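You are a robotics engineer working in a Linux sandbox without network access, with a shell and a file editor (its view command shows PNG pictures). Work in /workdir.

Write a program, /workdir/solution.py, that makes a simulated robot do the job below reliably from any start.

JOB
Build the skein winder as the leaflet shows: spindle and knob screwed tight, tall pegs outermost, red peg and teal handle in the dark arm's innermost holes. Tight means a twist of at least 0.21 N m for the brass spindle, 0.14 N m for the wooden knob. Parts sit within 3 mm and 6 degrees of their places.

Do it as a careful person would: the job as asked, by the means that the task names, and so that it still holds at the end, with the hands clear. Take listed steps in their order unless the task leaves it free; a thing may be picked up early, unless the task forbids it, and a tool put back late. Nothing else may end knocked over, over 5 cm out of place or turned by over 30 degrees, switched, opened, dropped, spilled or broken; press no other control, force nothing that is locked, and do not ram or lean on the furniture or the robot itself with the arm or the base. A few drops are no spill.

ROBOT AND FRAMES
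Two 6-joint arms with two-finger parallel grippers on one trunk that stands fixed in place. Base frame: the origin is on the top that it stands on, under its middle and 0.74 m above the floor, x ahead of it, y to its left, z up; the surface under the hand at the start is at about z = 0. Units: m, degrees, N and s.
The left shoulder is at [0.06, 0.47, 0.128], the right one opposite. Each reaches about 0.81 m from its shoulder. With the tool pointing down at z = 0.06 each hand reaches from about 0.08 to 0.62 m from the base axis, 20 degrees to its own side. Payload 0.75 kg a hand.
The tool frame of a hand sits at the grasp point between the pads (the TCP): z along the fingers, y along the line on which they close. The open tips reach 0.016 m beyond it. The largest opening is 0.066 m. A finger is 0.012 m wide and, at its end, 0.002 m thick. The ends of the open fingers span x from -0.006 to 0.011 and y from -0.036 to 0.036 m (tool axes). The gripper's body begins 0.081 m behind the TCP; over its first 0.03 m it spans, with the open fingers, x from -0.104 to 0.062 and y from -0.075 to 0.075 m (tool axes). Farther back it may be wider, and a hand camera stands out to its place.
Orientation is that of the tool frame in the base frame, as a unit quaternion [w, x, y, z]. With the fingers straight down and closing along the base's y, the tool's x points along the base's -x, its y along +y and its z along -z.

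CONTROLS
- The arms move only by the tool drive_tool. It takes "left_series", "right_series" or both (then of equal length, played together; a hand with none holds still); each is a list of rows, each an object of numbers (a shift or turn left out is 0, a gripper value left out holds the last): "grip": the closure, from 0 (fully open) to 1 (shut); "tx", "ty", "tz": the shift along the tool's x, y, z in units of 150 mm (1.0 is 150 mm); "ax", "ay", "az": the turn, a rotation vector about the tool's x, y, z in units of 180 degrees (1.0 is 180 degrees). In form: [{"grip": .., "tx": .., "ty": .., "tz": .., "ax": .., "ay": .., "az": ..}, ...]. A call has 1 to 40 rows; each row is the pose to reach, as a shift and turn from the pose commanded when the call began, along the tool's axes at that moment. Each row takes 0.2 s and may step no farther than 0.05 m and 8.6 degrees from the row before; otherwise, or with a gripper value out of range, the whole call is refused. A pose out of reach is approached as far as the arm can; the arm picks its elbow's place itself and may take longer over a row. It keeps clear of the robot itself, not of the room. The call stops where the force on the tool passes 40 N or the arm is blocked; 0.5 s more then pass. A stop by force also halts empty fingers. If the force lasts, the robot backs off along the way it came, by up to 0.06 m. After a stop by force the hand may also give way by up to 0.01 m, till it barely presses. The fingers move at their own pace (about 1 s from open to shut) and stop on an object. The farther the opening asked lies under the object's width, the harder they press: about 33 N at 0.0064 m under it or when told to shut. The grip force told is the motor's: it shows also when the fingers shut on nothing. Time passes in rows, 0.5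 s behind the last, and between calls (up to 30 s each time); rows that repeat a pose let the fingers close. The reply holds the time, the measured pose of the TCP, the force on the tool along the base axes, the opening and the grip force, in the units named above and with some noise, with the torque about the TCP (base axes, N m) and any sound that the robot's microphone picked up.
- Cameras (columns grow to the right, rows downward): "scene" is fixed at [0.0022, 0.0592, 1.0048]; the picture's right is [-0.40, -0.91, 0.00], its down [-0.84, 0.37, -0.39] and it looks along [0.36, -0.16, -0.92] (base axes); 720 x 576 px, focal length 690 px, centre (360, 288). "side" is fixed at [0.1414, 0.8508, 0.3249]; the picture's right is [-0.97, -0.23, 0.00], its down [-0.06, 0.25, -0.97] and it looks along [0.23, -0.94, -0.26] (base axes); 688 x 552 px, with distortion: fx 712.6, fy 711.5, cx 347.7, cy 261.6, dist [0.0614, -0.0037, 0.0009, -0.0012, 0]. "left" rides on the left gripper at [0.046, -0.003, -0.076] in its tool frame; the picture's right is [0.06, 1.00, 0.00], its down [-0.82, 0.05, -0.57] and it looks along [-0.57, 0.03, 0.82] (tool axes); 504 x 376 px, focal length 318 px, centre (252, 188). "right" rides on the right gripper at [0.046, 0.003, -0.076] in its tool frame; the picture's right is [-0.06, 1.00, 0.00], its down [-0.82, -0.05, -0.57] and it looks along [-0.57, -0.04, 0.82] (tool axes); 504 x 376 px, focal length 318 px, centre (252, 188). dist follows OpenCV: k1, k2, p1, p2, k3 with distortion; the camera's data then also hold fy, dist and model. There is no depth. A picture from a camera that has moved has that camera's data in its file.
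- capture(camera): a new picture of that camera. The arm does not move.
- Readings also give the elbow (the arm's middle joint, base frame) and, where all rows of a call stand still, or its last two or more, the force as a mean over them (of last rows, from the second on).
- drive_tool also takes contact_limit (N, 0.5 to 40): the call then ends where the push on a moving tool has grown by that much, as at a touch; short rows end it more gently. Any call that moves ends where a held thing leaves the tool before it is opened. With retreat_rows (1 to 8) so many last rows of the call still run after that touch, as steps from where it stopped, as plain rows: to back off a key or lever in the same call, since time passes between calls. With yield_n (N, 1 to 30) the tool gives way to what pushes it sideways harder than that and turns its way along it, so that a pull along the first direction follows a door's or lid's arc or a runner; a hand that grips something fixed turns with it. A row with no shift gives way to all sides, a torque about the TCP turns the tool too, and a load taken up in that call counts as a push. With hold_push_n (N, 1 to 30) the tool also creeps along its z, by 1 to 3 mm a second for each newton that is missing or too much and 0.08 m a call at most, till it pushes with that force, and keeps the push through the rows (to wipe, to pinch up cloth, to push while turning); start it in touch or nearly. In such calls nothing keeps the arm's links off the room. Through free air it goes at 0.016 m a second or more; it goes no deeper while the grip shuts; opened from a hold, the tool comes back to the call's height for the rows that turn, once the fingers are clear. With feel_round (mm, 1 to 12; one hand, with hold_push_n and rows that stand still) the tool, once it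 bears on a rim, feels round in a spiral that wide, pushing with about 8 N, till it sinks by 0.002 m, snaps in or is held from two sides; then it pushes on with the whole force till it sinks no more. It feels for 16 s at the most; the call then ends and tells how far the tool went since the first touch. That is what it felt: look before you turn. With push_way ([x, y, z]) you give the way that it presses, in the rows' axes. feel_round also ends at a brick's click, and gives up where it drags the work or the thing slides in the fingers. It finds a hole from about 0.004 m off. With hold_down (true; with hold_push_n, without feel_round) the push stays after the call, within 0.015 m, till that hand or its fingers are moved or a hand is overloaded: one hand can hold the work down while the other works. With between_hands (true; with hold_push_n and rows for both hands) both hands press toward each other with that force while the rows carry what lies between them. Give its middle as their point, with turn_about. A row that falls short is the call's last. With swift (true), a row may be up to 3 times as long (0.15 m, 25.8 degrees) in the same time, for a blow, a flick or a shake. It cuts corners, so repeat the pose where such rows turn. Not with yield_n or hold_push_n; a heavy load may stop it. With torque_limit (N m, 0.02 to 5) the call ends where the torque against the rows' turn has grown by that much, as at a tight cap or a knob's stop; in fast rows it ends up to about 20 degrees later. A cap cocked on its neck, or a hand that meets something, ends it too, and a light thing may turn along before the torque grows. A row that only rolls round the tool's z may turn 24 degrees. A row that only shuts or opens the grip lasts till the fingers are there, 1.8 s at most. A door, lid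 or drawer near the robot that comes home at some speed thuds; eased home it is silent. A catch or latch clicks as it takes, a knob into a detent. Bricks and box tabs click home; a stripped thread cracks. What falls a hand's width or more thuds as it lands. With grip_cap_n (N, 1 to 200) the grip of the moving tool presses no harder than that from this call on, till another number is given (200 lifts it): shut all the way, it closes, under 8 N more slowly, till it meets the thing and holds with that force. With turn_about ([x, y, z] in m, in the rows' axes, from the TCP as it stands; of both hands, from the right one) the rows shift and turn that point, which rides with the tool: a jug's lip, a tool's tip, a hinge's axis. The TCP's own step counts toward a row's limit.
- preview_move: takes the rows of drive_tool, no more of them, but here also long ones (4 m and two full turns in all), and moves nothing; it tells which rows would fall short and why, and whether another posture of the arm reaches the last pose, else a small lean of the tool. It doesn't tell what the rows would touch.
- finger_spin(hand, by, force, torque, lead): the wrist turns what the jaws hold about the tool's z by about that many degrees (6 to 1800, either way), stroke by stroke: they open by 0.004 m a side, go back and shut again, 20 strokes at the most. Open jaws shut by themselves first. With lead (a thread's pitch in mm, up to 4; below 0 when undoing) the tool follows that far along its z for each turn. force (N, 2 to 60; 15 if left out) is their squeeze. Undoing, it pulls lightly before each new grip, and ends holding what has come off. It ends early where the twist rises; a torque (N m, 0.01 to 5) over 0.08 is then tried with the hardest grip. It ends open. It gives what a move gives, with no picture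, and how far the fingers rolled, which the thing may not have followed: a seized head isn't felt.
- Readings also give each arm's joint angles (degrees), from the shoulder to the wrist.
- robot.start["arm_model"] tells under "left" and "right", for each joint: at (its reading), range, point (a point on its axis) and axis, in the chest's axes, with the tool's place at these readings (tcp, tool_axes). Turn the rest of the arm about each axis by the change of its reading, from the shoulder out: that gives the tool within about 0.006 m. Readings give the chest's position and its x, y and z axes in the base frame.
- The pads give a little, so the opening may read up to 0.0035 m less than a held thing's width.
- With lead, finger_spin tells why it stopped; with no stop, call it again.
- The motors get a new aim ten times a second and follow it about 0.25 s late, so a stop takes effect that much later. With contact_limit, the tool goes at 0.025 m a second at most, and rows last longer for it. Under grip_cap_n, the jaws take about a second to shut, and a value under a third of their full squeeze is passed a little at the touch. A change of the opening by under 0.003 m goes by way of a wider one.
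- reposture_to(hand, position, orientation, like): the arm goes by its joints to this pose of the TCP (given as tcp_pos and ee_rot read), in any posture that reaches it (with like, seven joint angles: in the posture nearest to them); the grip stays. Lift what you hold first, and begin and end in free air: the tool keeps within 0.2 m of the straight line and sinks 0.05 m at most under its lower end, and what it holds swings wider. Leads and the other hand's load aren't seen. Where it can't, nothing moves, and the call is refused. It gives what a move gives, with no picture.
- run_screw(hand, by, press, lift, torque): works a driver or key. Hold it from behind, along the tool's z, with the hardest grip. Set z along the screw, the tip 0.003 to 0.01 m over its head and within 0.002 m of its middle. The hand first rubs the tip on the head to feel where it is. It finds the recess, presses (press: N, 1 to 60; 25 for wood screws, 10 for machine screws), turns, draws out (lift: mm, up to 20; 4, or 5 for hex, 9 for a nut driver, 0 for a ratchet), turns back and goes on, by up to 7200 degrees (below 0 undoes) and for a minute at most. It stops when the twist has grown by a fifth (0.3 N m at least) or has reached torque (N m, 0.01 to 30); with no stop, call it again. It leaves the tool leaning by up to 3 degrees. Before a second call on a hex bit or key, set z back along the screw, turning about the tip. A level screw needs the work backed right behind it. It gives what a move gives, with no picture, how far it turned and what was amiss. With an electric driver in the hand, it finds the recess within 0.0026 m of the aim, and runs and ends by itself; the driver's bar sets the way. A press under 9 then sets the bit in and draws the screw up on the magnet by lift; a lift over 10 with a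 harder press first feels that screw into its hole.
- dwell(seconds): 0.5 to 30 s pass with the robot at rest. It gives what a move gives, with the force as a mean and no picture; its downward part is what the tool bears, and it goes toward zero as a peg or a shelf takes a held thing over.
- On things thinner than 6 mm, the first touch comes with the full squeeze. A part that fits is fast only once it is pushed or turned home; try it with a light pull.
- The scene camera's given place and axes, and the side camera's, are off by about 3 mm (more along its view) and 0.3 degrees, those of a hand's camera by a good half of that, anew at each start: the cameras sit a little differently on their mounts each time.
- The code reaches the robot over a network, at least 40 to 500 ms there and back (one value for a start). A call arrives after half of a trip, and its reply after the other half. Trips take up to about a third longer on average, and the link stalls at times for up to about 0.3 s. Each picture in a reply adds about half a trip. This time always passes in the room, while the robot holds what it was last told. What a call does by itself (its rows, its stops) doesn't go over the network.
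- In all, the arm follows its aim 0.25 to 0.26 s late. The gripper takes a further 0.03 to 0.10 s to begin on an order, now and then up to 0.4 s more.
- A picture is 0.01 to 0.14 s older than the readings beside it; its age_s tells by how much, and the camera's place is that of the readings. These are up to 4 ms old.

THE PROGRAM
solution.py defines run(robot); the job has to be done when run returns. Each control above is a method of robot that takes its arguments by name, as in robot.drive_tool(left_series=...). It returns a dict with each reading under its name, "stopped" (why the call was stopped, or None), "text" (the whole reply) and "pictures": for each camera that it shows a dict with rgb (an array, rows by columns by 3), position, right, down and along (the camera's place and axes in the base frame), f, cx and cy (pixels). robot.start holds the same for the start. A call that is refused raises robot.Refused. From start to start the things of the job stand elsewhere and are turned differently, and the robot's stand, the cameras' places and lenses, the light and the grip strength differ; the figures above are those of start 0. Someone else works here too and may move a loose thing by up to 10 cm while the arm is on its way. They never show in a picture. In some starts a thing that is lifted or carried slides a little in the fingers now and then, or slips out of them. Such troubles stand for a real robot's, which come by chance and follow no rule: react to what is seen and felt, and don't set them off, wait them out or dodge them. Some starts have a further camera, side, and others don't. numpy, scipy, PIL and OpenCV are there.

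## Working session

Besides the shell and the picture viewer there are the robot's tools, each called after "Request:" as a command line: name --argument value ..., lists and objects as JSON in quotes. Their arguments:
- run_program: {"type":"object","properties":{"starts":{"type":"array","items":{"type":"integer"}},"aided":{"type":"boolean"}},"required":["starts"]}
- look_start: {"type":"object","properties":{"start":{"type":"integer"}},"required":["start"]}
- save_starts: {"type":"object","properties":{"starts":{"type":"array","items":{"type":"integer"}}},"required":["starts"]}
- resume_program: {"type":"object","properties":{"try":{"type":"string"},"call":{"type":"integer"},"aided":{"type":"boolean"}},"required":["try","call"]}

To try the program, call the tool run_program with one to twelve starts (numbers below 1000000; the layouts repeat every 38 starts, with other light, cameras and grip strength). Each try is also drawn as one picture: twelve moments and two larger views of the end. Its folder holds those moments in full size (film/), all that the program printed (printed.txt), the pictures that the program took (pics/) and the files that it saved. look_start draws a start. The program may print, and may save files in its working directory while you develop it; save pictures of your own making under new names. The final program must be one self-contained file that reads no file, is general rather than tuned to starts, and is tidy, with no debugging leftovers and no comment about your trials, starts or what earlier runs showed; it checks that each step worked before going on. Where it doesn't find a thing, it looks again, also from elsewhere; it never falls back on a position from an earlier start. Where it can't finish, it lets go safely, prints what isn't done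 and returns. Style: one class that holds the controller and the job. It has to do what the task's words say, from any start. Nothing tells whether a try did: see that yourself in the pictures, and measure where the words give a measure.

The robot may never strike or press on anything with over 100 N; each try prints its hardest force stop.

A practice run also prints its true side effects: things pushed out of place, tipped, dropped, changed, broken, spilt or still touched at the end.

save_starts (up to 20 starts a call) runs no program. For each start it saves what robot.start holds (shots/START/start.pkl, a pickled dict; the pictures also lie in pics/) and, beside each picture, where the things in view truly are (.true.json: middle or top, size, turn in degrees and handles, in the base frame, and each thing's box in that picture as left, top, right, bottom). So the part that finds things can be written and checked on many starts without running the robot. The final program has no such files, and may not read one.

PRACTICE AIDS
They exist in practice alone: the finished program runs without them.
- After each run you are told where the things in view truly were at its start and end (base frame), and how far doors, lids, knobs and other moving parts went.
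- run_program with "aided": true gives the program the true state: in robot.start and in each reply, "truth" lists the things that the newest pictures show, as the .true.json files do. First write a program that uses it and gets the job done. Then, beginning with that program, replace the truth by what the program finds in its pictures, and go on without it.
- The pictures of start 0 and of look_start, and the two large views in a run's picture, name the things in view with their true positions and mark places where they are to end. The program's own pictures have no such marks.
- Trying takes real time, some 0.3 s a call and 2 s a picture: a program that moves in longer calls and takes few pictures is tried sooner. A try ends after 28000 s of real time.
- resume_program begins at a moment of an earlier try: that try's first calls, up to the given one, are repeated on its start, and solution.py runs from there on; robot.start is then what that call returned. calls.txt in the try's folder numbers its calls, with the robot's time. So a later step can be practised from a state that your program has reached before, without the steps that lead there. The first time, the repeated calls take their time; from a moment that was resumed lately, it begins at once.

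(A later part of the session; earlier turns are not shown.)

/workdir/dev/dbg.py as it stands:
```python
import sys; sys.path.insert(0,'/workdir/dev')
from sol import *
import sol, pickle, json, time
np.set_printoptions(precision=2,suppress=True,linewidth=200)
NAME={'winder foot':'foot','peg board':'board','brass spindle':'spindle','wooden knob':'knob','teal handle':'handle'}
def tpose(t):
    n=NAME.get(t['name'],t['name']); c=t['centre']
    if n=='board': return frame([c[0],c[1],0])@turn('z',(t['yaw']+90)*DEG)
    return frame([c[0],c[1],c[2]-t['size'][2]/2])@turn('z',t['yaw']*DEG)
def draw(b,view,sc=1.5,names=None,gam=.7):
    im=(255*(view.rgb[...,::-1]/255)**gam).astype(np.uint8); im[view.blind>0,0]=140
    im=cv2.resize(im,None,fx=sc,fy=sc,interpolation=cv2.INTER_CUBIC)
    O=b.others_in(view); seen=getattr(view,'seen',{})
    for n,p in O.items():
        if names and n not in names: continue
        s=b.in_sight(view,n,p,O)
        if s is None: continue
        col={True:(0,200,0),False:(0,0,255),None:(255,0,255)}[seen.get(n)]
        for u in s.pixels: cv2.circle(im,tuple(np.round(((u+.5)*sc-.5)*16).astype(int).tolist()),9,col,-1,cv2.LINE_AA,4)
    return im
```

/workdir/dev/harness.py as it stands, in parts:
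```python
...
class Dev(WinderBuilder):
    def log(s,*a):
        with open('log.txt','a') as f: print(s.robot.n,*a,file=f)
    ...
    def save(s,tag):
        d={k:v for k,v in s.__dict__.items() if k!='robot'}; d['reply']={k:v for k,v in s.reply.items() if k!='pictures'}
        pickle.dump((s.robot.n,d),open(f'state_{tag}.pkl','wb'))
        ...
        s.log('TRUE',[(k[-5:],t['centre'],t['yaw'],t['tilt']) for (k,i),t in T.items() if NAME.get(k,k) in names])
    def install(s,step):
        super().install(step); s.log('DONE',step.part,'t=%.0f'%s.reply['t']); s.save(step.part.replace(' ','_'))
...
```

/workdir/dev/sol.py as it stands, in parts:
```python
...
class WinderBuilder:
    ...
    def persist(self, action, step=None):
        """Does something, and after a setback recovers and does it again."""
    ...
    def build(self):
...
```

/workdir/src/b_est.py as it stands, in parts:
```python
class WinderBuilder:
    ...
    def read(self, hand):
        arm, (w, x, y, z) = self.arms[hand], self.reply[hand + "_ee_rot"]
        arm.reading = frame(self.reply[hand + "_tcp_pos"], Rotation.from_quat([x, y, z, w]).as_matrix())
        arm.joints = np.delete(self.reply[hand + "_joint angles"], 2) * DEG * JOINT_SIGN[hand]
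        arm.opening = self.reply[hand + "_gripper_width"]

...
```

Request:
run_program --starts '[1,2,5,7,19]' --aided true

```text
start 1: the program crashed; ended at 166 s after 65 calls; force stops 0; side effects: none; picture: runs/034_start1/film.png
truly, at the start (base frame, m): winder foot middle [0.244, 0.018, 0.01], turned 177.0 degrees; cross foot middle [0.477, 0.054, 0.01], turned -79.0 degrees; nylon washer middle [0.19, -0.194, 0.028], turned -88.0 degrees; nylon washer middle [0.192, -0.264, 0.028], turned -88.0 degrees; pale arm middle [0.264, 0.145, 0.008], turned -21.0 degrees; dark arm middle [0.258, 0.313, 0.008], turned -7.0 degrees; tall peg middle [0.402, -0.166, 0.057], turned -88.0 degrees; tall peg middle [0.404, -0.221, 0.057], turned -88.0 degrees; tall peg middle [0.406, -0.276, 0.057], turned -88.0 degrees; tall peg middle [0.344, -0.223, 0.057], turned -88.0 degrees; red peg middle [0.267, -0.344, 0.024], turned -150.0 degrees; teal handle middle [0.484, -0.21, 0.034], turned 33.0 degrees; brass spindle middle [0.296, -0.053, 0.034], turned 13.0 degrees; wooden knob middle [0.402, -0.386, 0.01], turned 104.0 degrees; peg board middle [0.291, -0.225, 0.013], turned -88.0 degrees; skein winder leaflet middle [0.647, -0.023, 0.133], turned -90.0 degrees
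truly, at the end (base frame, m): winder foot middle [0.163, -0.016, 0.01], turned -140.0 degrees; cross foot middle [0.477, 0.054, 0.01], turned -79.0 degrees; nylon washer middle [0.19, -0.194, 0.028], turned -88.0 degrees; nylon washer middle [0.192, -0.264, 0.028], turned -88.0 degrees; pale arm middle [0.264, 0.145, 0.008], turned -21.0 degrees; dark arm middle [0.258, 0.313, 0.008], turned -7.0 degrees; tall peg middle [0.402, -0.166, 0.057], turned -88.0 degrees; tall peg middle [0.404, -0.221, 0.057], turned -88.0 degrees; tall peg middle [0.406, -0.276, 0.057], turned -88.0 degrees; tall peg middle [0.344, -0.223, 0.057], turned -88.0 degrees; red peg middle [0.267, -0.344, 0.024], turned -150.0 degrees; teal handle middle [0.484, -0.21, 0.034], turned 33.0 degrees; brass spindle middle [0.296, -0.053, 0.034], turned 13.0 degrees; wooden knob middle [0.402, -0.386, 0.01], turned 104.0 degrees; peg board middle [0.291, -0.225, 0.013], turned -88.0 degrees; roof frame middle [0.298, 0.477, 0.025], turned -90.0 degrees
Traceback (most recent call last):
  File "/workdir/dev/harness.py", line 78, in run
    try: body(b)
         ~~~~^^^
  File "solution.py", line 17, in run
    b.build(); b.log('. BUILT')
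    ~~~~~~~^^
  File "/workdir/dev/sol.py", line 1729, in build
    self.persist(lambda: self.install(step), step)
    ~~~~~~~~~~~~^^^^^^^^^^^^^^^^^^^^^^^^^^^^^^^^^^
  File "/workdir/dev/sol.py", line 1717, in persist
    return action()
  File "/workdir/dev/sol.py", line 1729, in <lambda>
    self.persist(lambda: self.install(step), step)
                         ~~~~~~~~~~~~^^^^^^
  File "solution.py", line 14, in install
    inst(step)
    ~~~~^^^^^^
  File "/workdir/dev/harness.py", line 74, in install
    super().install(step); s.log('DONE',step.part,'t=%.0f'%s.reply['t']); s.save(step.part.replace(' ','_'))
                                                                          ~~~~~~^^^^^^^^^^^^^^^^^^^^^^^^^^^^
  File "/workdir/dev/harness.py", line 45, in save
    pickle.dump((s.robot.n,d),open(f'state_{tag}.pkl','wb'))
    ~~~~~~~~~~~^^^^^^^^^^^^^^^^^^^^^^^^^^^^^^^^^^^^^^^^^^^^^
AttributeError: Can't get local object 'run.<locals>.install'

During handling of the above exception, another exception occurred:

Traceback (most recent call last):
  File "/workdir/dev/harness.py", line 80, in run
    b.log('EXC',repr(e),' < '.join(f'{f.name}:{f.lineno}' for f in traceback.extract_tb(e.__traceback__)[::-1][:4])); b.save('exc')
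                                                                                                                      ~~~~~~^^^^^^^
  File "/workdir/dev/harness.py", line 45, in save
    pickle.dump((s.robot.n,d),open(f'state_{tag}.pkl','wb'))
    ~~~~~~~~~~~^^^^^^^^^^^^^^^^^^^^^^^^^^^^^^^^^^^^^^^^^^^^^
AttributeError: Can't get local object 'run.<locals>.install'

start 2: the program crashed; ended at 160 s after 66 calls; force stops 0; side effects: none; picture: runs/034_start2/film.png
truly, at the start (base frame, m): winder foot middle [0.314, 0.039, 0.01], turned -14.0 degrees; cross foot middle [0.446, 0.172, 0.01], turned -13.0 degrees; nylon washer middle [0.187, -0.212, 0.028], turned -77.0 degrees; nylon washer middle [0.203, -0.28, 0.028], turned -77.0 degrees; pale arm middle [0.38, 0.363, 0.008], turned 0.0 degrees; dark arm middle [0.346, 0.279, 0.008], turned 9.0 degrees; tall peg middle [0.391, -0.145, 0.057], turned -77.0 degrees; tall peg middle [0.403, -0.199, 0.057], turned -77.0 degrees; tall peg middle [0.415, -0.252, 0.057], turned -77.0 degrees; tall peg middle [0.344, -0.212, 0.057], turned -77.0 degrees; red peg middle [0.472, -0.447, 0.024], turned 69.0 degrees; teal handle middle [0.33, -0.075, 0.034], turned 144.0 degrees; brass spindle middle [0.257, -0.074, 0.034], turned 50.0 degrees; wooden knob middle [0.189, -0.377, 0.01], turned 55.0 degrees; peg board middle [0.293, -0.224, 0.013], turned -77.0 degrees; skein winder leaflet middle [0.611, -0.107, 0.133], turned -89.0 degrees
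truly, at the end (base frame, m): winder foot middle [0.163, -0.022, 0.01], turned 20.0 degrees; cross foot middle [0.446, 0.172, 0.01], turned -13.0 degrees; nylon washer middle [0.187, -0.212, 0.028], turned -77.0 degrees; nylon washer middle [0.203, -0.28, 0.028], turned -77.0 degrees; pale arm middle [0.38, 0.363, 0.008], turned 0.0 degrees; dark arm middle [0.346, 0.279, 0.008], turned 9.0 degrees; tall peg middle [0.391, -0.145, 0.057], turned -77.0 degrees; tall peg middle [0.403, -0.199, 0.057], turned -77.0 degrees; tall peg middle [0.415, -0.252, 0.057], turned -77.0 degrees; tall peg middle [0.344, -0.212, 0.057], turned -77.0 degrees; red peg middle [0.472, -0.447, 0.024], turned 69.0 degrees; teal handle middle [0.33, -0.075, 0.034], turned 144.0 degrees; brass spindle middle [0.257, -0.074, 0.034], turned 50.0 degrees; wooden knob middle [0.189, -0.377, 0.01], turned 55.0 degrees; peg board middle [0.293, -0.224, 0.013], turned -77.0 degrees; skein winder leaflet middle [0.611, -0.107, 0.133], turned -89.0 degrees
Traceback (most recent call last):
  File "/workdir/dev/harness.py", line 78, in run
    try: body(b)
         ~~~~^^^
  File "solution.py", line 17, in run
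    b.build(); b.log('. BUILT')
    ~~~~~~~^^
  File "/workdir/dev/sol.py", line 1729, in build
    self.persist(lambda: self.install(step), step)
    ~~~~~~~~~~~~^^^^^^^^^^^^^^^^^^^^^^^^^^^^^^^^^^
  File "/workdir/dev/sol.py", line 1717, in persist
    return action()
  File "/workdir/dev/sol.py", line 1729, in <lambda>
    self.persist(lambda: self.install(step), step)
                         ~~~~~~~~~~~~^^^^^^
  File "solution.py", line 14, in install
    inst(step)
    ~~~~^^^^^^
  File "/workdir/dev/harness.py", line 74, in install
    super().install(step); s.log('DONE',step.part,'t=%.0f'%s.reply['t']); s.save(step.part.replace(' ','_'))
                                                                          ~~~~~~^^^^^^^^^^^^^^^^^^^^^^^^^^^^
  File "/workdir/dev/harness.py", line 45, in save
    pickle.dump((s.robot.n,d),open(f'state_{tag}.pkl','wb'))
    ~~~~~~~~~~~^^^^^^^^^^^^^^^^^^^^^^^^^^^^^^^^^^^^^^^^^^^^^
AttributeError: Can't get local object 'run.<locals>.install'

During handling of the above exception, another exception occurred:

Traceback (most recent call last):
  File "/workdir/dev/harness.py", line 80, in run
    b.log('EXC',repr(e),' < '.join(f'{f.name}:{f.lineno}' for f in traceback.extract_tb(e.__traceback__)[::-1][:4])); b.save('exc')
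                                                                                                                      ~~~~~~^^^^^^^
  File "/workdir/dev/harness.py", line 45, in save
    pickle.dump((s.robot.n,d),open(f'state_{tag}.pkl','wb'))
    ~~~~~~~~~~~^^^^^^^^^^^^^^^^^^^^^^^^^^^^^^^^^^^^^^^^^^^^^
AttributeError: Can't get local object 'run.<locals>.install'

start 5: the program crashed; ended at 168 s after 74 calls; force stops 0; side effects: none; picture: runs/034_start5/film.png
truly, at the start (base frame, m): winder foot middle [0.429, -0.017, 0.01], turned -133.0 degrees; cross foot middle [0.197, -0.024, 0.01], turned 28.0 degrees; nylon washer middle [0.234, -0.222, 0.028], turned -89.0 degrees; nylon washer middle [0.235, -0.292, 0.028], turned -89.0 degrees; pale arm middle [0.318, 0.203, 0.008], turned -6.0 degrees; dark arm middle [0.341, 0.329, 0.008], turned 3.0 degrees; tall peg middle [0.447, -0.199, 0.057], turned -89.0 degrees; tall peg middle [0.448, -0.254, 0.057], turned -89.0 degrees; tall peg middle [0.449, -0.309, 0.057], turned -89.0 degrees; tall peg middle [0.388, -0.255, 0.057], turned -89.0 degrees; red peg middle [0.652, -0.271, 0.024], turned -59.0 degrees; teal handle middle [0.42, -0.383, 0.034], turned 72.0 degrees; brass spindle middle [0.247, -0.403, 0.034], turned 53.0 degrees; wooden knob middle [0.465, -0.156, 0.01], turned -99.0 degrees; yellow bird middle [0.388, 0.503, 0.04], turned -90.0 degrees; slotted arch middle [0.443, 0.477, 0.035], turned -90.0 degrees
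truly, at the end (base frame, m): winder foot middle [0.309, -0.045, 0.01], turned -140.0 degrees; cross foot middle [0.197, -0.024, 0.01], turned 28.0 degrees; nylon washer middle [0.234, -0.222, 0.028], turned -89.0 degrees; nylon washer middle [0.235, -0.292, 0.028], turned -89.0 degrees; pale arm middle [0.318, 0.203, 0.008], turned -6.0 degrees; dark arm middle [0.341, 0.329, 0.008], turned 3.0 degrees; tall peg middle [0.447, -0.199, 0.057], turned -89.0 degrees; tall peg middle [0.448, -0.254, 0.057], turned -89.0 degrees; tall peg middle [0.449, -0.309, 0.057], turned -89.0 degrees; tall peg middle [0.388, -0.255, 0.057], turned -89.0 degrees; red peg middle [0.652, -0.271, 0.024], turned -59.0 degrees; teal handle middle [0.42, -0.383, 0.034], turned 72.0 degrees; brass spindle middle [0.247, -0.403, 0.034], turned 53.0 degrees; wooden knob middle [0.465, -0.156, 0.01], turned -99.0 degrees; peg board middle [0.335, -0.255, 0.013], turned -89.0 degrees; roof frame middle [0.298, 0.477, 0.025], turned -90.0 degrees
Traceback (most recent call last):
  File "/workdir/dev/harness.py", line 78, in run
    try: body(b)
         ~~~~^^^
  File "solution.py", line 17, in run
    b.build(); b.log('. BUILT')
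    ~~~~~~~^^
  File "/workdir/dev/sol.py", line 1729, in build
    self.persist(lambda: self.install(step), step)
    ~~~~~~~~~~~~^^^^^^^^^^^^^^^^^^^^^^^^^^^^^^^^^^
  File "/workdir/dev/sol.py", line 1717, in persist
    return action()
  File "/workdir/dev/sol.py", line 1729, in <lambda>
    self.persist(lambda: self.install(step), step)
                         ~~~~~~~~~~~~^^^^^^
  File "solution.py", line 14, in install
    inst(step)
    ~~~~^^^^^^
  File "/workdir/dev/harness.py", line 74, in install
    super().install(step); s.log('DONE',step.part,'t=%.0f'%s.reply['t']); s.save(step.part.replace(' ','_'))
                                                                          ~~~~~~^^^^^^^^^^^^^^^^^^^^^^^^^^^^
  File "/workdir/dev/harness.py", line 45, in save
    pickle.dump((s.robot.n,d),open(f'state_{tag}.pkl','wb'))
    ~~~~~~~~~~~^^^^^^^^^^^^^^^^^^^^^^^^^^^^^^^^^^^^^^^^^^^^^
AttributeError: Can't get local object 'run.<locals>.install'

During handling of the above exception, another exception occurred:

Traceback (most recent call last):
  File "/workdir/dev/harness.py", line 80, in run
    b.log('EXC',repr(e),' < '.join(f'{f.name}:{f.lineno}' for f in traceback.extract_tb(e.__traceback__)[::-1][:4])); b.save('exc')
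                                                                                                                      ~~~~~~^^^^^^^
  File "/workdir/dev/harness.py", line 45, in save
    pickle.dump((s.robot.n,d),open(f'state_{tag}.pkl','wb'))
    ~~~~~~~~~~~^^^^^^^^^^^^^^^^^^^^^^^^^^^^^^^^^^^^^^^^^^^^^
AttributeError: Can't get local object 'run.<locals>.install'

start 7: the program crashed; ended at 156 s after 70 calls; force stops 0; side effects: none; picture: runs/034_start7/film.png
truly, at the start (base frame, m): winder foot middle [0.316, -0.033, 0.01], turned -82.0 degrees; cross foot middle [0.198, 0.062, 0.01], turned -108.0 degrees; nylon washer middle [0.234, -0.245, 0.028], turned -90.0 degrees; nylon washer middle [0.233, -0.315, 0.028], turned -90.0 degrees; pale arm middle [0.222, 0.221, 0.008], turned 4.0 degrees; dark arm middle [0.358, 0.356, 0.008], turned 1.0 degrees; tall peg middle [0.447, -0.225, 0.057], turned -90.0 degrees; tall peg middle [0.446, -0.28, 0.057], turned -90.0 degrees; tall peg middle [0.446, -0.335, 0.057], turned -90.0 degrees; tall peg middle [0.386, -0.28, 0.057], turned -90.0 degrees; red peg middle [0.398, -0.095, 0.024], turned 159.0 degrees; teal handle middle [0.131, -0.305, 0.034], turned -110.0 degrees; brass spindle middle [0.298, -0.421, 0.014], turned 179.0 degrees; wooden knob middle [0.136, -0.217, 0.01], turned 17.0 degrees; slotted arch middle [0.393, 0.477, 0.035], turned -90.0 degrees; yellow bird middle [0.338, 0.503, 0.04], turned -90.0 degrees
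truly, at the end (base frame, m): winder foot middle [0.25, -0.046, 0.01], turned -130.0 degrees; cross foot middle [0.198, 0.062, 0.01], turned -108.0 degrees; nylon washer middle [0.234, -0.245, 0.028], turned -90.0 degrees; nylon washer middle [0.233, -0.315, 0.028], turned -90.0 degrees; pale arm middle [0.222, 0.221, 0.008], turned 4.0 degrees; dark arm middle [0.358, 0.356, 0.008], turned 1.0 degrees; tall peg middle [0.447, -0.225, 0.057], turned -90.0 degrees; tall peg middle [0.446, -0.28, 0.057], turned -90.0 degrees; tall peg middle [0.446, -0.335, 0.057], turned -90.0 degrees; tall peg middle [0.386, -0.28, 0.057], turned -90.0 degrees; red peg middle [0.398, -0.095, 0.024], turned 159.0 degrees; teal handle middle [0.131, -0.305, 0.034], turned -110.0 degrees; brass spindle middle [0.298, -0.421, 0.014], turned 179.0 degrees; wooden knob middle [0.136, -0.217, 0.01], turned 17.0 degrees; yellow bird middle [0.338, 0.503, 0.04], turned -90.0 degrees; roof frame middle [0.248, 0.477, 0.025], turned -90.0 degrees
Traceback (most recent call last):
  File "/workdir/dev/harness.py", line 78, in run
    try: body(b)
         ~~~~^^^
  File "solution.py", line 17, in run
    b.build(); b.log('. BUILT')
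    ~~~~~~~^^
  File "/workdir/dev/sol.py", line 1729, in build
    self.persist(lambda: self.install(step), step)
    ~~~~~~~~~~~~^^^^^^^^^^^^^^^^^^^^^^^^^^^^^^^^^^
  File "/workdir/dev/sol.py", line 1717, in persist
    return action()
  File "/workdir/dev/sol.py", line 1729, in <lambda>
    self.persist(lambda: self.install(step), step)
                         ~~~~~~~~~~~~^^^^^^
  File "solution.py", line 14, in install
    inst(step)
    ~~~~^^^^^^
  File "/workdir/dev/harness.py", line 74, in install
    super().install(step); s.log('DONE',step.part,'t=%.0f'%s.reply['t']); s.save(step.part.replace(' ','_'))
                                                                          ~~~~~~^^^^^^^^^^^^^^^^^^^^^^^^^^^^
  File "/workdir/dev/harness.py", line 45, in save
    pickle.dump((s.robot.n,d),open(f'state_{tag}.pkl','wb'))
    ~~~~~~~~~~~^^^^^^^^^^^^^^^^^^^^^^^^^^^^^^^^^^^^^^^^^^^^^
AttributeError: Can't get local object 'run.<locals>.install'

During handling of the above exception, another exception occurred:

Traceback (most recent call last):
  File "/workdir/dev/harness.py", line 80, in run
    b.log('EXC',repr(e),' < '.join(f'{f.name}:{f.lineno}' for f in traceback.extract_tb(e.__traceback__)[::-1][:4])); b.save('exc')
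                                                                                                                      ~~~~~~^^^^^^^
  File "/workdir/dev/harness.py", line 45, in save
    pickle.dump((s.robot.n,d),open(f'state_{tag}.pkl','wb'))
    ~~~~~~~~~~~^^^^^^^^^^^^^^^^^^^^^^^^^^^^^^^^^^^^^^^^^^^^^
AttributeError: Can't get local object 'run.<locals>.install'

start 19: the program crashed; ended at 151 s after 62 calls; force stops 0; side effects: none; picture: runs/034_start19/film.png
truly, at the start (base frame, m): winder foot middle [0.424, 0.021, 0.01], turned -129.0 degrees; cross foot middle [0.288, 0.155, 0.01], turned 0.0 degrees; nylon washer middle [0.205, -0.285, 0.028], turned -73.0 degrees; nylon washer middle [0.225, -0.352, 0.028], turned -73.0 degrees; pale arm middle [0.397, 0.215, 0.008], turned -4.0 degrees; dark arm middle [0.437, 0.328, 0.008], turned -15.0 degrees; tall peg middle [0.404, -0.205, 0.057], turned -73.0 degrees; tall peg middle [0.42, -0.257, 0.057], turned -73.0 degrees; tall peg middle [0.435, -0.31, 0.057], turned -73.0 degrees; tall peg middle [0.362, -0.275, 0.057], turned -73.0 degrees; red peg middle [0.257, -0.415, 0.007], turned 34.0 degrees; teal handle middle [0.262, -0.053, 0.034], turned 149.0 degrees; brass spindle middle [0.605, -0.344, 0.034], turned -36.0 degrees; wooden knob middle [0.202, -0.124, 0.01], turned -160.0 degrees; yellow bird middle [0.388, 0.503, 0.04], turned -90.0 degrees; slotted arch middle [0.443, 0.477, 0.035], turned -90.0 degrees
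truly, at the end (base frame, m): winder foot middle [0.184, 0.045, 0.01], turned 0.0 degrees; cross foot middle [0.288, 0.155, 0.01], turned 0.0 degrees; nylon washer middle [0.205, -0.285, 0.028], turned -73.0 degrees; nylon washer middle [0.225, -0.352, 0.028], turned -73.0 degrees; pale arm middle [0.397, 0.215, 0.008], turned -4.0 degrees; dark arm middle [0.437, 0.328, 0.008], turned -15.0 degrees; tall peg middle [0.404, -0.205, 0.057], turned -73.0 degrees; tall peg middle [0.42, -0.257, 0.057], turned -73.0 degrees; tall peg middle [0.435, -0.31, 0.057], turned -73.0 degrees; tall peg middle [0.362, -0.275, 0.057], turned -73.0 degrees; red peg middle [0.257, -0.415, 0.007], turned 34.0 degrees; teal handle middle [0.262, -0.053, 0.034], turned 149.0 degrees; brass spindle middle [0.605, -0.344, 0.034], turned -36.0 degrees; wooden knob middle [0.202, -0.124, 0.01], turned -160.0 degrees; peg board middle [0.312, -0.29, 0.013], turned -73.0 degrees; yellow finial middle [0.388, 0.435, 0.028], turned 90.0 degrees
Traceback (most recent call last):
  File "/workdir/dev/harness.py", line 78, in run
    try: body(b)
         ~~~~^^^
  File "solution.py", line 17, in run
    b.build(); b.log('. BUILT')
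    ~~~~~~~^^
  File "/workdir/dev/sol.py", line 1729, in build
    self.persist(lambda: self.install(step), step)
    ~~~~~~~~~~~~^^^^^^^^^^^^^^^^^^^^^^^^^^^^^^^^^^
  File "/workdir/dev/sol.py", line 1717, in persist
    return action()
  File "/workdir/dev/sol.py", line 1729, in <lambda>
    self.persist(lambda: self.install(step), step)
                         ~~~~~~~~~~~~^^^^^^
  File "solution.py", line 14, in install
    inst(step)
    ~~~~^^^^^^
  File "/workdir/dev/harness.py", line 74, in install
    super().install(step); s.log('DONE',step.part,'t=%.0f'%s.reply['t']); s.save(step.part.replace(' ','_'))
                                                                          ~~~~~~^^^^^^^^^^^^^^^^^^^^^^^^^^^^
  File "/workdir/dev/harness.py", line 45, in save
    pickle.dump((s.robot.n,d),open(f'state_{tag}.pkl','wb'))
    ~~~~~~~~~~~^^^^^^^^^^^^^^^^^^^^^^^^^^^^^^^^^^^^^^^^^^^^^
AttributeError: Can't get local object 'run.<locals>.install'

During handling of the above exception, another exception occurred:

Traceback (most recent call last):
  File "/workdir/dev/harness.py", line 80, in run
    b.log('EXC',repr(e),' < '.join(f'{f.name}:{f.lineno}' for f in traceback.extract_tb(e.__traceback__)[::-1][:4])); b.save('exc')
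                                                                                                                      ~~~~~~^^^^^^^
  File "/workdir/dev/harness.py", line 45, in save
    pickle.dump((s.robot.n,d),open(f'state_{tag}.pkl','wb'))
    ~~~~~~~~~~~^^^^^^^^^^^^^^^^^^^^^^^^^^^^^^^^^^^^^^^^^^^^^
AttributeError: Can't get local object 'run.<locals>.install'
```

```bash
cd /workdir/dev; python3 - <<'EOF'
s=open('harness.py').read()
s=s.replace("""        super().install(step); s.log('DONE'""","""        super().install(step)
        if step.part in PEGS and s.watch: s.calm_note()
        s.log('DONE'""")
s=s.replace("""    def install(s,step):""","""    watch=False
    def calm_note(s):
        last=None; worst=0
        for k in range(25):
            r=s.robot.dwell(seconds=1.0); T=[(t['yaw'],t['tilt']) for t in r.get('truth',[]) if t['name']=='tall peg']
            if last==T: break
            last=T; worst=max([worst]+[t[1] for t in T])
        s.log('. CALM',k,worst)
    def install(s,step):""")
s=s.replace("if k!='robot'}","if k!='robot' and not callable(v)}")
open('harness.py','w').write(s)
EOF
cat > /workdir/solution.py <<'EOF'
import sys; sys.path.insert(0,'/workdir/dev')
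from harness import *
@guarded
def run(b):
    b.watch=True
    b.build(); b.log('. BUILT')
    for step in [b.steps[k] for k in (11,11,12,13)]:
        b.built.remove(step.part)
        b.persist(lambda: b.install(step), step)
EOF
python3 -c "import harness"
```

```text
(no output)
```

Request:
run_program --starts '[1,2,5,7,19]' --aided true

```text
start 1: the program ran to its end; ended at 1428 s after 836 calls; force stops 0; side effects: winder arm low is still touched; picture: runs/035_start1/film.png
truly, at the start (base frame, m): winder foot middle [0.244, 0.018, 0.01], turned 177.0 degrees; cross foot middle [0.477, 0.054, 0.01], turned -79.0 degrees; nylon washer middle [0.19, -0.194, 0.028], turned -88.0 degrees; nylon washer middle [0.192, -0.264, 0.028], turned -88.0 degrees; pale arm middle [0.264, 0.145, 0.008], turned -21.0 degrees; dark arm middle [0.258, 0.313, 0.008], turned -7.0 degrees; tall peg middle [0.402, -0.166, 0.057], turned -88.0 degrees; tall peg middle [0.404, -0.221, 0.057], turned -88.0 degrees; tall peg middle [0.406, -0.276, 0.057], turned -88.0 degrees; tall peg middle [0.344, -0.223, 0.057], turned -88.0 degrees; red peg middle [0.267, -0.344, 0.024], turned -150.0 degrees; teal handle middle [0.484, -0.21, 0.034], turned 33.0 degrees; brass spindle middle [0.296, -0.053, 0.034], turned 13.0 degrees; wooden knob middle [0.402, -0.386, 0.01], turned 104.0 degrees; peg board middle [0.291, -0.225, 0.013], turned -88.0 degrees; skein winder leaflet middle [0.647, -0.023, 0.133], turned -90.0 degrees
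truly, at the end (base frame, m): winder foot middle [0.152, -0.021, 0.01], turned -149.0 degrees; cross foot middle [0.152, -0.021, 0.01], turned 121.0 degrees; nylon washer middle [0.152, -0.021, 0.043], turned -60.0 degrees; nylon washer middle [0.152, -0.02, 0.062], turned -69.0 degrees; pale arm middle [0.152, -0.021, 0.053], turned -165.0 degrees; dark arm middle [0.152, -0.021, 0.053], turned -76.0 degrees; tall peg middle [0.282, 0.015, 0.098], turned -97.0 degrees; tall peg middle [0.404, -0.221, 0.057], turned -88.0 degrees; tall peg middle [0.406, -0.276, 0.057], turned -88.0 degrees; tall peg middle [0.022, -0.056, 0.101], turned 122.0 degrees; red peg middle [0.267, -0.344, 0.024], turned -150.0 degrees; teal handle middle [0.484, -0.21, 0.034], turned 33.0 degrees; brass spindle middle [0.152, -0.021, 0.038], turned 3.0 degrees; wooden knob middle [0.152, -0.021, 0.075], turned 140.0 degrees; peg board middle [0.291, -0.225, 0.013], turned -88.0 degrees; roof frame middle [0.298, 0.477, 0.025], turned -90.0 degrees

start 2: the program ran to its end; ended at 2037 s after 1743 calls; force stops 0; side effects: winder cross is still touched; picture: runs/035_start2/film.png
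truly, at the start (base frame, m): winder foot middle [0.314, 0.039, 0.01], turned -14.0 degrees; cross foot middle [0.446, 0.172, 0.01], turned -13.0 degrees; nylon washer middle [0.187, -0.212, 0.028], turned -77.0 degrees; nylon washer middle [0.203, -0.28, 0.028], turned -77.0 degrees; pale arm middle [0.38, 0.363, 0.008], turned 0.0 degrees; dark arm middle [0.346, 0.279, 0.008], turned 9.0 degrees; tall peg middle [0.391, -0.145, 0.057], turned -77.0 degrees; tall peg middle [0.403, -0.199, 0.057], turned -77.0 degrees; tall peg middle [0.415, -0.252, 0.057], turned -77.0 degrees; tall peg middle [0.344, -0.212, 0.057], turned -77.0 degrees; red peg middle [0.472, -0.447, 0.024], turned 69.0 degrees; teal handle middle [0.33, -0.075, 0.034], turned 144.0 degrees; brass spindle middle [0.257, -0.074, 0.034], turned 50.0 degrees; wooden knob middle [0.189, -0.377, 0.01], turned 55.0 degrees; peg board middle [0.293, -0.224, 0.013], turned -77.0 degrees; skein winder leaflet middle [0.611, -0.107, 0.133], turned -89.0 degrees
truly, at the end (base frame, m): winder foot middle [0.115, -0.012, 0.01], turned 16.0 degrees; cross foot middle [0.116, -0.016, 0.022], turned -75.0 degrees; nylon washer middle [0.187, -0.212, 0.028], turned -77.0 degrees; nylon washer middle [0.203, -0.28, 0.028], turned -77.0 degrees; pale arm middle [0.38, 0.363, 0.008], turned 0.0 degrees; dark arm middle [0.346, 0.279, 0.008], turned 9.0 degrees; tall peg middle [0.391, -0.145, 0.057], turned -77.0 degrees; tall peg middle [0.403, -0.199, 0.057], turned -77.0 degrees; tall peg middle [0.415, -0.252, 0.057], turned -77.0 degrees; tall peg middle [0.344, -0.212, 0.057], turned -77.0 degrees; red peg middle [0.472, -0.447, 0.024], turned 69.0 degrees; teal handle middle [0.33, -0.075, 0.034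], turned 144.0 degrees; brass spindle middle [0.257, -0.074, 0.034], turned 50.0 degrees; wooden knob middle [0.189, -0.377, 0.01], turned 55.0 degrees; peg board middle [0.293, -0.224, 0.013], turned -77.0 degrees

start 5: the program ran to its end; ended at 2292 s after 1369 calls; force stops 1, the hardest at 40 N; side effects: none; picture: runs/035_start5/film.png
truly, at the start (base frame, m): winder foot middle [0.429, -0.017, 0.01], turned -133.0 degrees; cross foot middle [0.197, -0.024, 0.01], turned 28.0 degrees; nylon washer middle [0.234, -0.222, 0.028], turned -89.0 degrees; nylon washer middle [0.235, -0.292, 0.028], turned -89.0 degrees; pale arm middle [0.318, 0.203, 0.008], turned -6.0 degrees; dark arm middle [0.341, 0.329, 0.008], turned 3.0 degrees; tall peg middle [0.447, -0.199, 0.057], turned -89.0 degrees; tall peg middle [0.448, -0.254, 0.057], turned -89.0 degrees; tall peg middle [0.449, -0.309, 0.057], turned -89.0 degrees; tall peg middle [0.388, -0.255, 0.057], turned -89.0 degrees; red peg middle [0.652, -0.271, 0.024], turned -59.0 degrees; teal handle middle [0.42, -0.383, 0.034], turned 72.0 degrees; brass spindle middle [0.247, -0.403, 0.034], turned 53.0 degrees; wooden knob middle [0.465, -0.156, 0.01], turned -99.0 degrees; yellow bird middle [0.388, 0.503, 0.04], turned -90.0 degrees; slotted arch middle [0.443, 0.477, 0.035], turned -90.0 degrees
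truly, at the end (base frame, m): winder foot middle [0.318, 0.04, 0.01], turned -129.0 degrees; cross foot middle [0.318, 0.04, 0.01], turned 142.0 degrees; nylon washer middle [0.318, 0.039, 0.043], turned -42.0 degrees; nylon washer middle [0.317, 0.039, 0.063], turned 12.0 degrees; pale arm middle [0.318, 0.04, 0.053], turned -80.0 degrees; dark arm middle [0.318, 0.04, 0.053], turned 10.0 degrees; tall peg middle [0.245, 0.179, 0.008], turned -21.0 degrees; tall peg middle [0.417, 0.169, 0.008], turned -87.0 degrees; tall peg middle [0.183, 0.016, 0.094], turned -82.0 degrees; tall peg middle [0.34, -0.093, 0.099], turned 118.0 degrees; red peg middle [0.371, 0.049, 0.077], turned -50.0 degrees; teal handle middle [0.262, 0.03, 0.082], turned 165.0 degrees; brass spindle middle [0.318, 0.04, 0.038], turned 94.0 degrees; wooden knob middle [0.318, 0.04, 0.075], turned 93.0 degrees; peg board middle [0.334, -0.257, 0.013], turned -89.0 degrees; roof frame middle [0.298, 0.477, 0.025], turned -90.0 degrees

start 7: the program ran to its end; ended at 2450 s after 1387 calls; force stops 0; side effects: winder peg is still touched; picture: runs/035_start7/film.png
truly, at the start (base frame, m): winder foot middle [0.316, -0.033, 0.01], turned -82.0 degrees; cross foot middle [0.198, 0.062, 0.01], turned -108.0 degrees; nylon washer middle [0.234, -0.245, 0.028], turned -90.0 degrees; nylon washer middle [0.233, -0.315, 0.028], turned -90.0 degrees; pale arm middle [0.222, 0.221, 0.008], turned 4.0 degrees; dark arm middle [0.358, 0.356, 0.008], turned 1.0 degrees; tall peg middle [0.447, -0.225, 0.057], turned -90.0 degrees; tall peg middle [0.446, -0.28, 0.057], turned -90.0 degrees; tall peg middle [0.446, -0.335, 0.057], turned -90.0 degrees; tall peg middle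 [0.386, -0.28, 0.057], turned -90.0 degrees; red peg middle [0.398, -0.095, 0.024], turned 159.0 degrees; teal handle middle [0.131, -0.305, 0.034], turned -110.0 degrees; brass spindle middle [0.298, -0.421, 0.014], turned 179.0 degrees; wooden knob middle [0.136, -0.217, 0.01], turned 17.0 degrees; slotted arch middle [0.393, 0.477, 0.035], turned -90.0 degrees; yellow bird middle [0.338, 0.503, 0.04], turned -90.0 degrees
truly, at the end (base frame, m): winder foot middle [0.326, 0.0, 0.01], turned -170.0 degrees; cross foot middle [0.326, -0.001, 0.01], turned 100.0 degrees; nylon washer middle [0.327, 0.0, 0.043], turned -89.0 degrees; nylon washer middle [0.326, -0.001, 0.062], turned -61.0 degrees; pale arm middle [0.326, 0.0, 0.053], turned -150.0 degrees; dark arm middle [0.326, 0.0, 0.053], turned 120.0 degrees; tall peg middle [0.466, 0.191, 0.008], turned 36.0 degrees; tall peg middle [0.26, 0.114, 0.143], turned 164.0 degrees; tall peg middle [0.285, -0.19, 0.008], turned 66.0 degrees; tall peg middle [0.209, -0.068, 0.098], turned -115.0 degrees; red peg middle [0.299, 0.048, 0.074], turned -117.0 degrees; teal handle middle [0.155, -0.127, 0.011], turned 121.0 degrees; brass spindle middle [0.326, 0.0, 0.038], turned 42.0 degrees; wooden knob middle [0.326, 0.0, 0.075], turned -47.0 degrees; peg board middle [0.333, -0.281, 0.013], turned -90.0 degrees; yellow finial middle [0.338, 0.435, 0.028], turned 90.0 degrees

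start 19: the program ran to its end; ended at 2068 s after 1403 calls; force stops 0; side effects: none; picture: runs/035_start19/film.png
truly, at the start (base frame, m): winder foot middle [0.424, 0.021, 0.01], turned -129.0 degrees; cross foot middle [0.288, 0.155, 0.01], turned 0.0 degrees; nylon washer middle [0.205, -0.285, 0.028], turned -73.0 degrees; nylon washer middle [0.225, -0.352, 0.028], turned -73.0 degrees; pale arm middle [0.397, 0.215, 0.008], turned -4.0 degrees; dark arm middle [0.437, 0.328, 0.008], turned -15.0 degrees; tall peg middle [0.404, -0.205, 0.057], turned -73.0 degrees; tall peg middle [0.42, -0.257, 0.057], turned -73.0 degrees; tall peg middle [0.435, -0.31, 0.057], turned -73.0 degrees; tall peg middle [0.362, -0.275, 0.057], turned -73.0 degrees; red peg middle [0.257, -0.415, 0.007], turned 34.0 degrees; teal handle middle [0.262, -0.053, 0.034], turned 149.0 degrees; brass spindle middle [0.605, -0.344, 0.034], turned -36.0 degrees; wooden knob middle [0.202, -0.124, 0.01], turned -160.0 degrees; yellow bird middle [0.388, 0.503, 0.04], turned -90.0 degrees; slotted arch middle [0.443, 0.477, 0.035], turned -90.0 degrees
truly, at the end (base frame, m): winder foot middle [0.188, 0.05, 0.01], turned -2.0 degrees; cross foot middle [0.188, 0.05, 0.01], turned -92.0 degrees; nylon washer middle [0.187, 0.05, 0.043], turned -50.0 degrees; nylon washer middle [0.188, 0.049, 0.062], turned -66.0 degrees; pale arm middle [0.188, 0.049, 0.053], turned -22.0 degrees; dark arm middle [0.188, 0.049, 0.053], turned -113.0 degrees; tall peg middle [0.118, 0.487, 0.008], turned -112.0 degrees; tall peg middle [0.136, -0.075, 0.099], turned -68.0 degrees; tall peg middle [0.24, 0.174, 0.099], turned 84.0 degrees; tall peg middle [0.268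, -0.04, 0.008], turned -133.0 degrees; red peg middle [0.167, -0.001, 0.074], turned 158.0 degrees; teal handle middle [0.209, 0.1, 0.083], turned -131.0 degrees; brass spindle middle [0.188, 0.05, 0.038], turned -52.0 degrees; wooden knob middle [0.188, 0.05, 0.075], turned 173.0 degrees; peg board middle [0.312, -0.29, 0.013], turned -73.0 degrees; yellow finial middle [0.388, 0.435, 0.028], turned 90.0 degrees
```

```bash
cd /workdir; ls; ls dev; wc -l src/*; ls | grep 035; cat solution.py
```

```text
dev
pics
runs
shots
solution.py
src
start0
__pycache__
a.txt
b.txt
ba_006_start0.pkl
ba_006_start4.pkl
base0.py
cal1.py
cal2.py
cal3.py
cal4.py
cal5.py
cal6.py
cal7.py
cal8.py
cl.py
col.py
dbg.py
ed.py
fit_006_start0.pkl
fit_006_start4.pkl
geo.py
harness.py
lay.py
lay2.py
lg
m0.png
m18.png
m27.png
m36.png
m9.png
mk.py
mont.py
ortho.py
plot.py
sm
sol.py
src_bak1
t1.py
t10.py
t11.py
t12.py
t13.py
t14.py
t2.py
t3.py
t4.py
t5.py
t6.py
t7.py
t8.py
t9.py
tj.py
v.png
v2.png
zoom.py
  455 src/a_head.py
  314 src/b_est.py
  166 src/c_find.py
  254 src/d_move.py
  298 src/e_skill.py
  250 src/f_job.py
 1737 total
import sys; sys.path.insert(0,'/workdir/dev')
from harness import *
@guarded
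def run(b):
    b.watch=True
    b.build(); b.log('. BUILT')
    for step in [b.steps[k] for k in (11,11,12,13)]:
        b.built.remove(step.part)
        b.persist(lambda: b.install(step), step)
```

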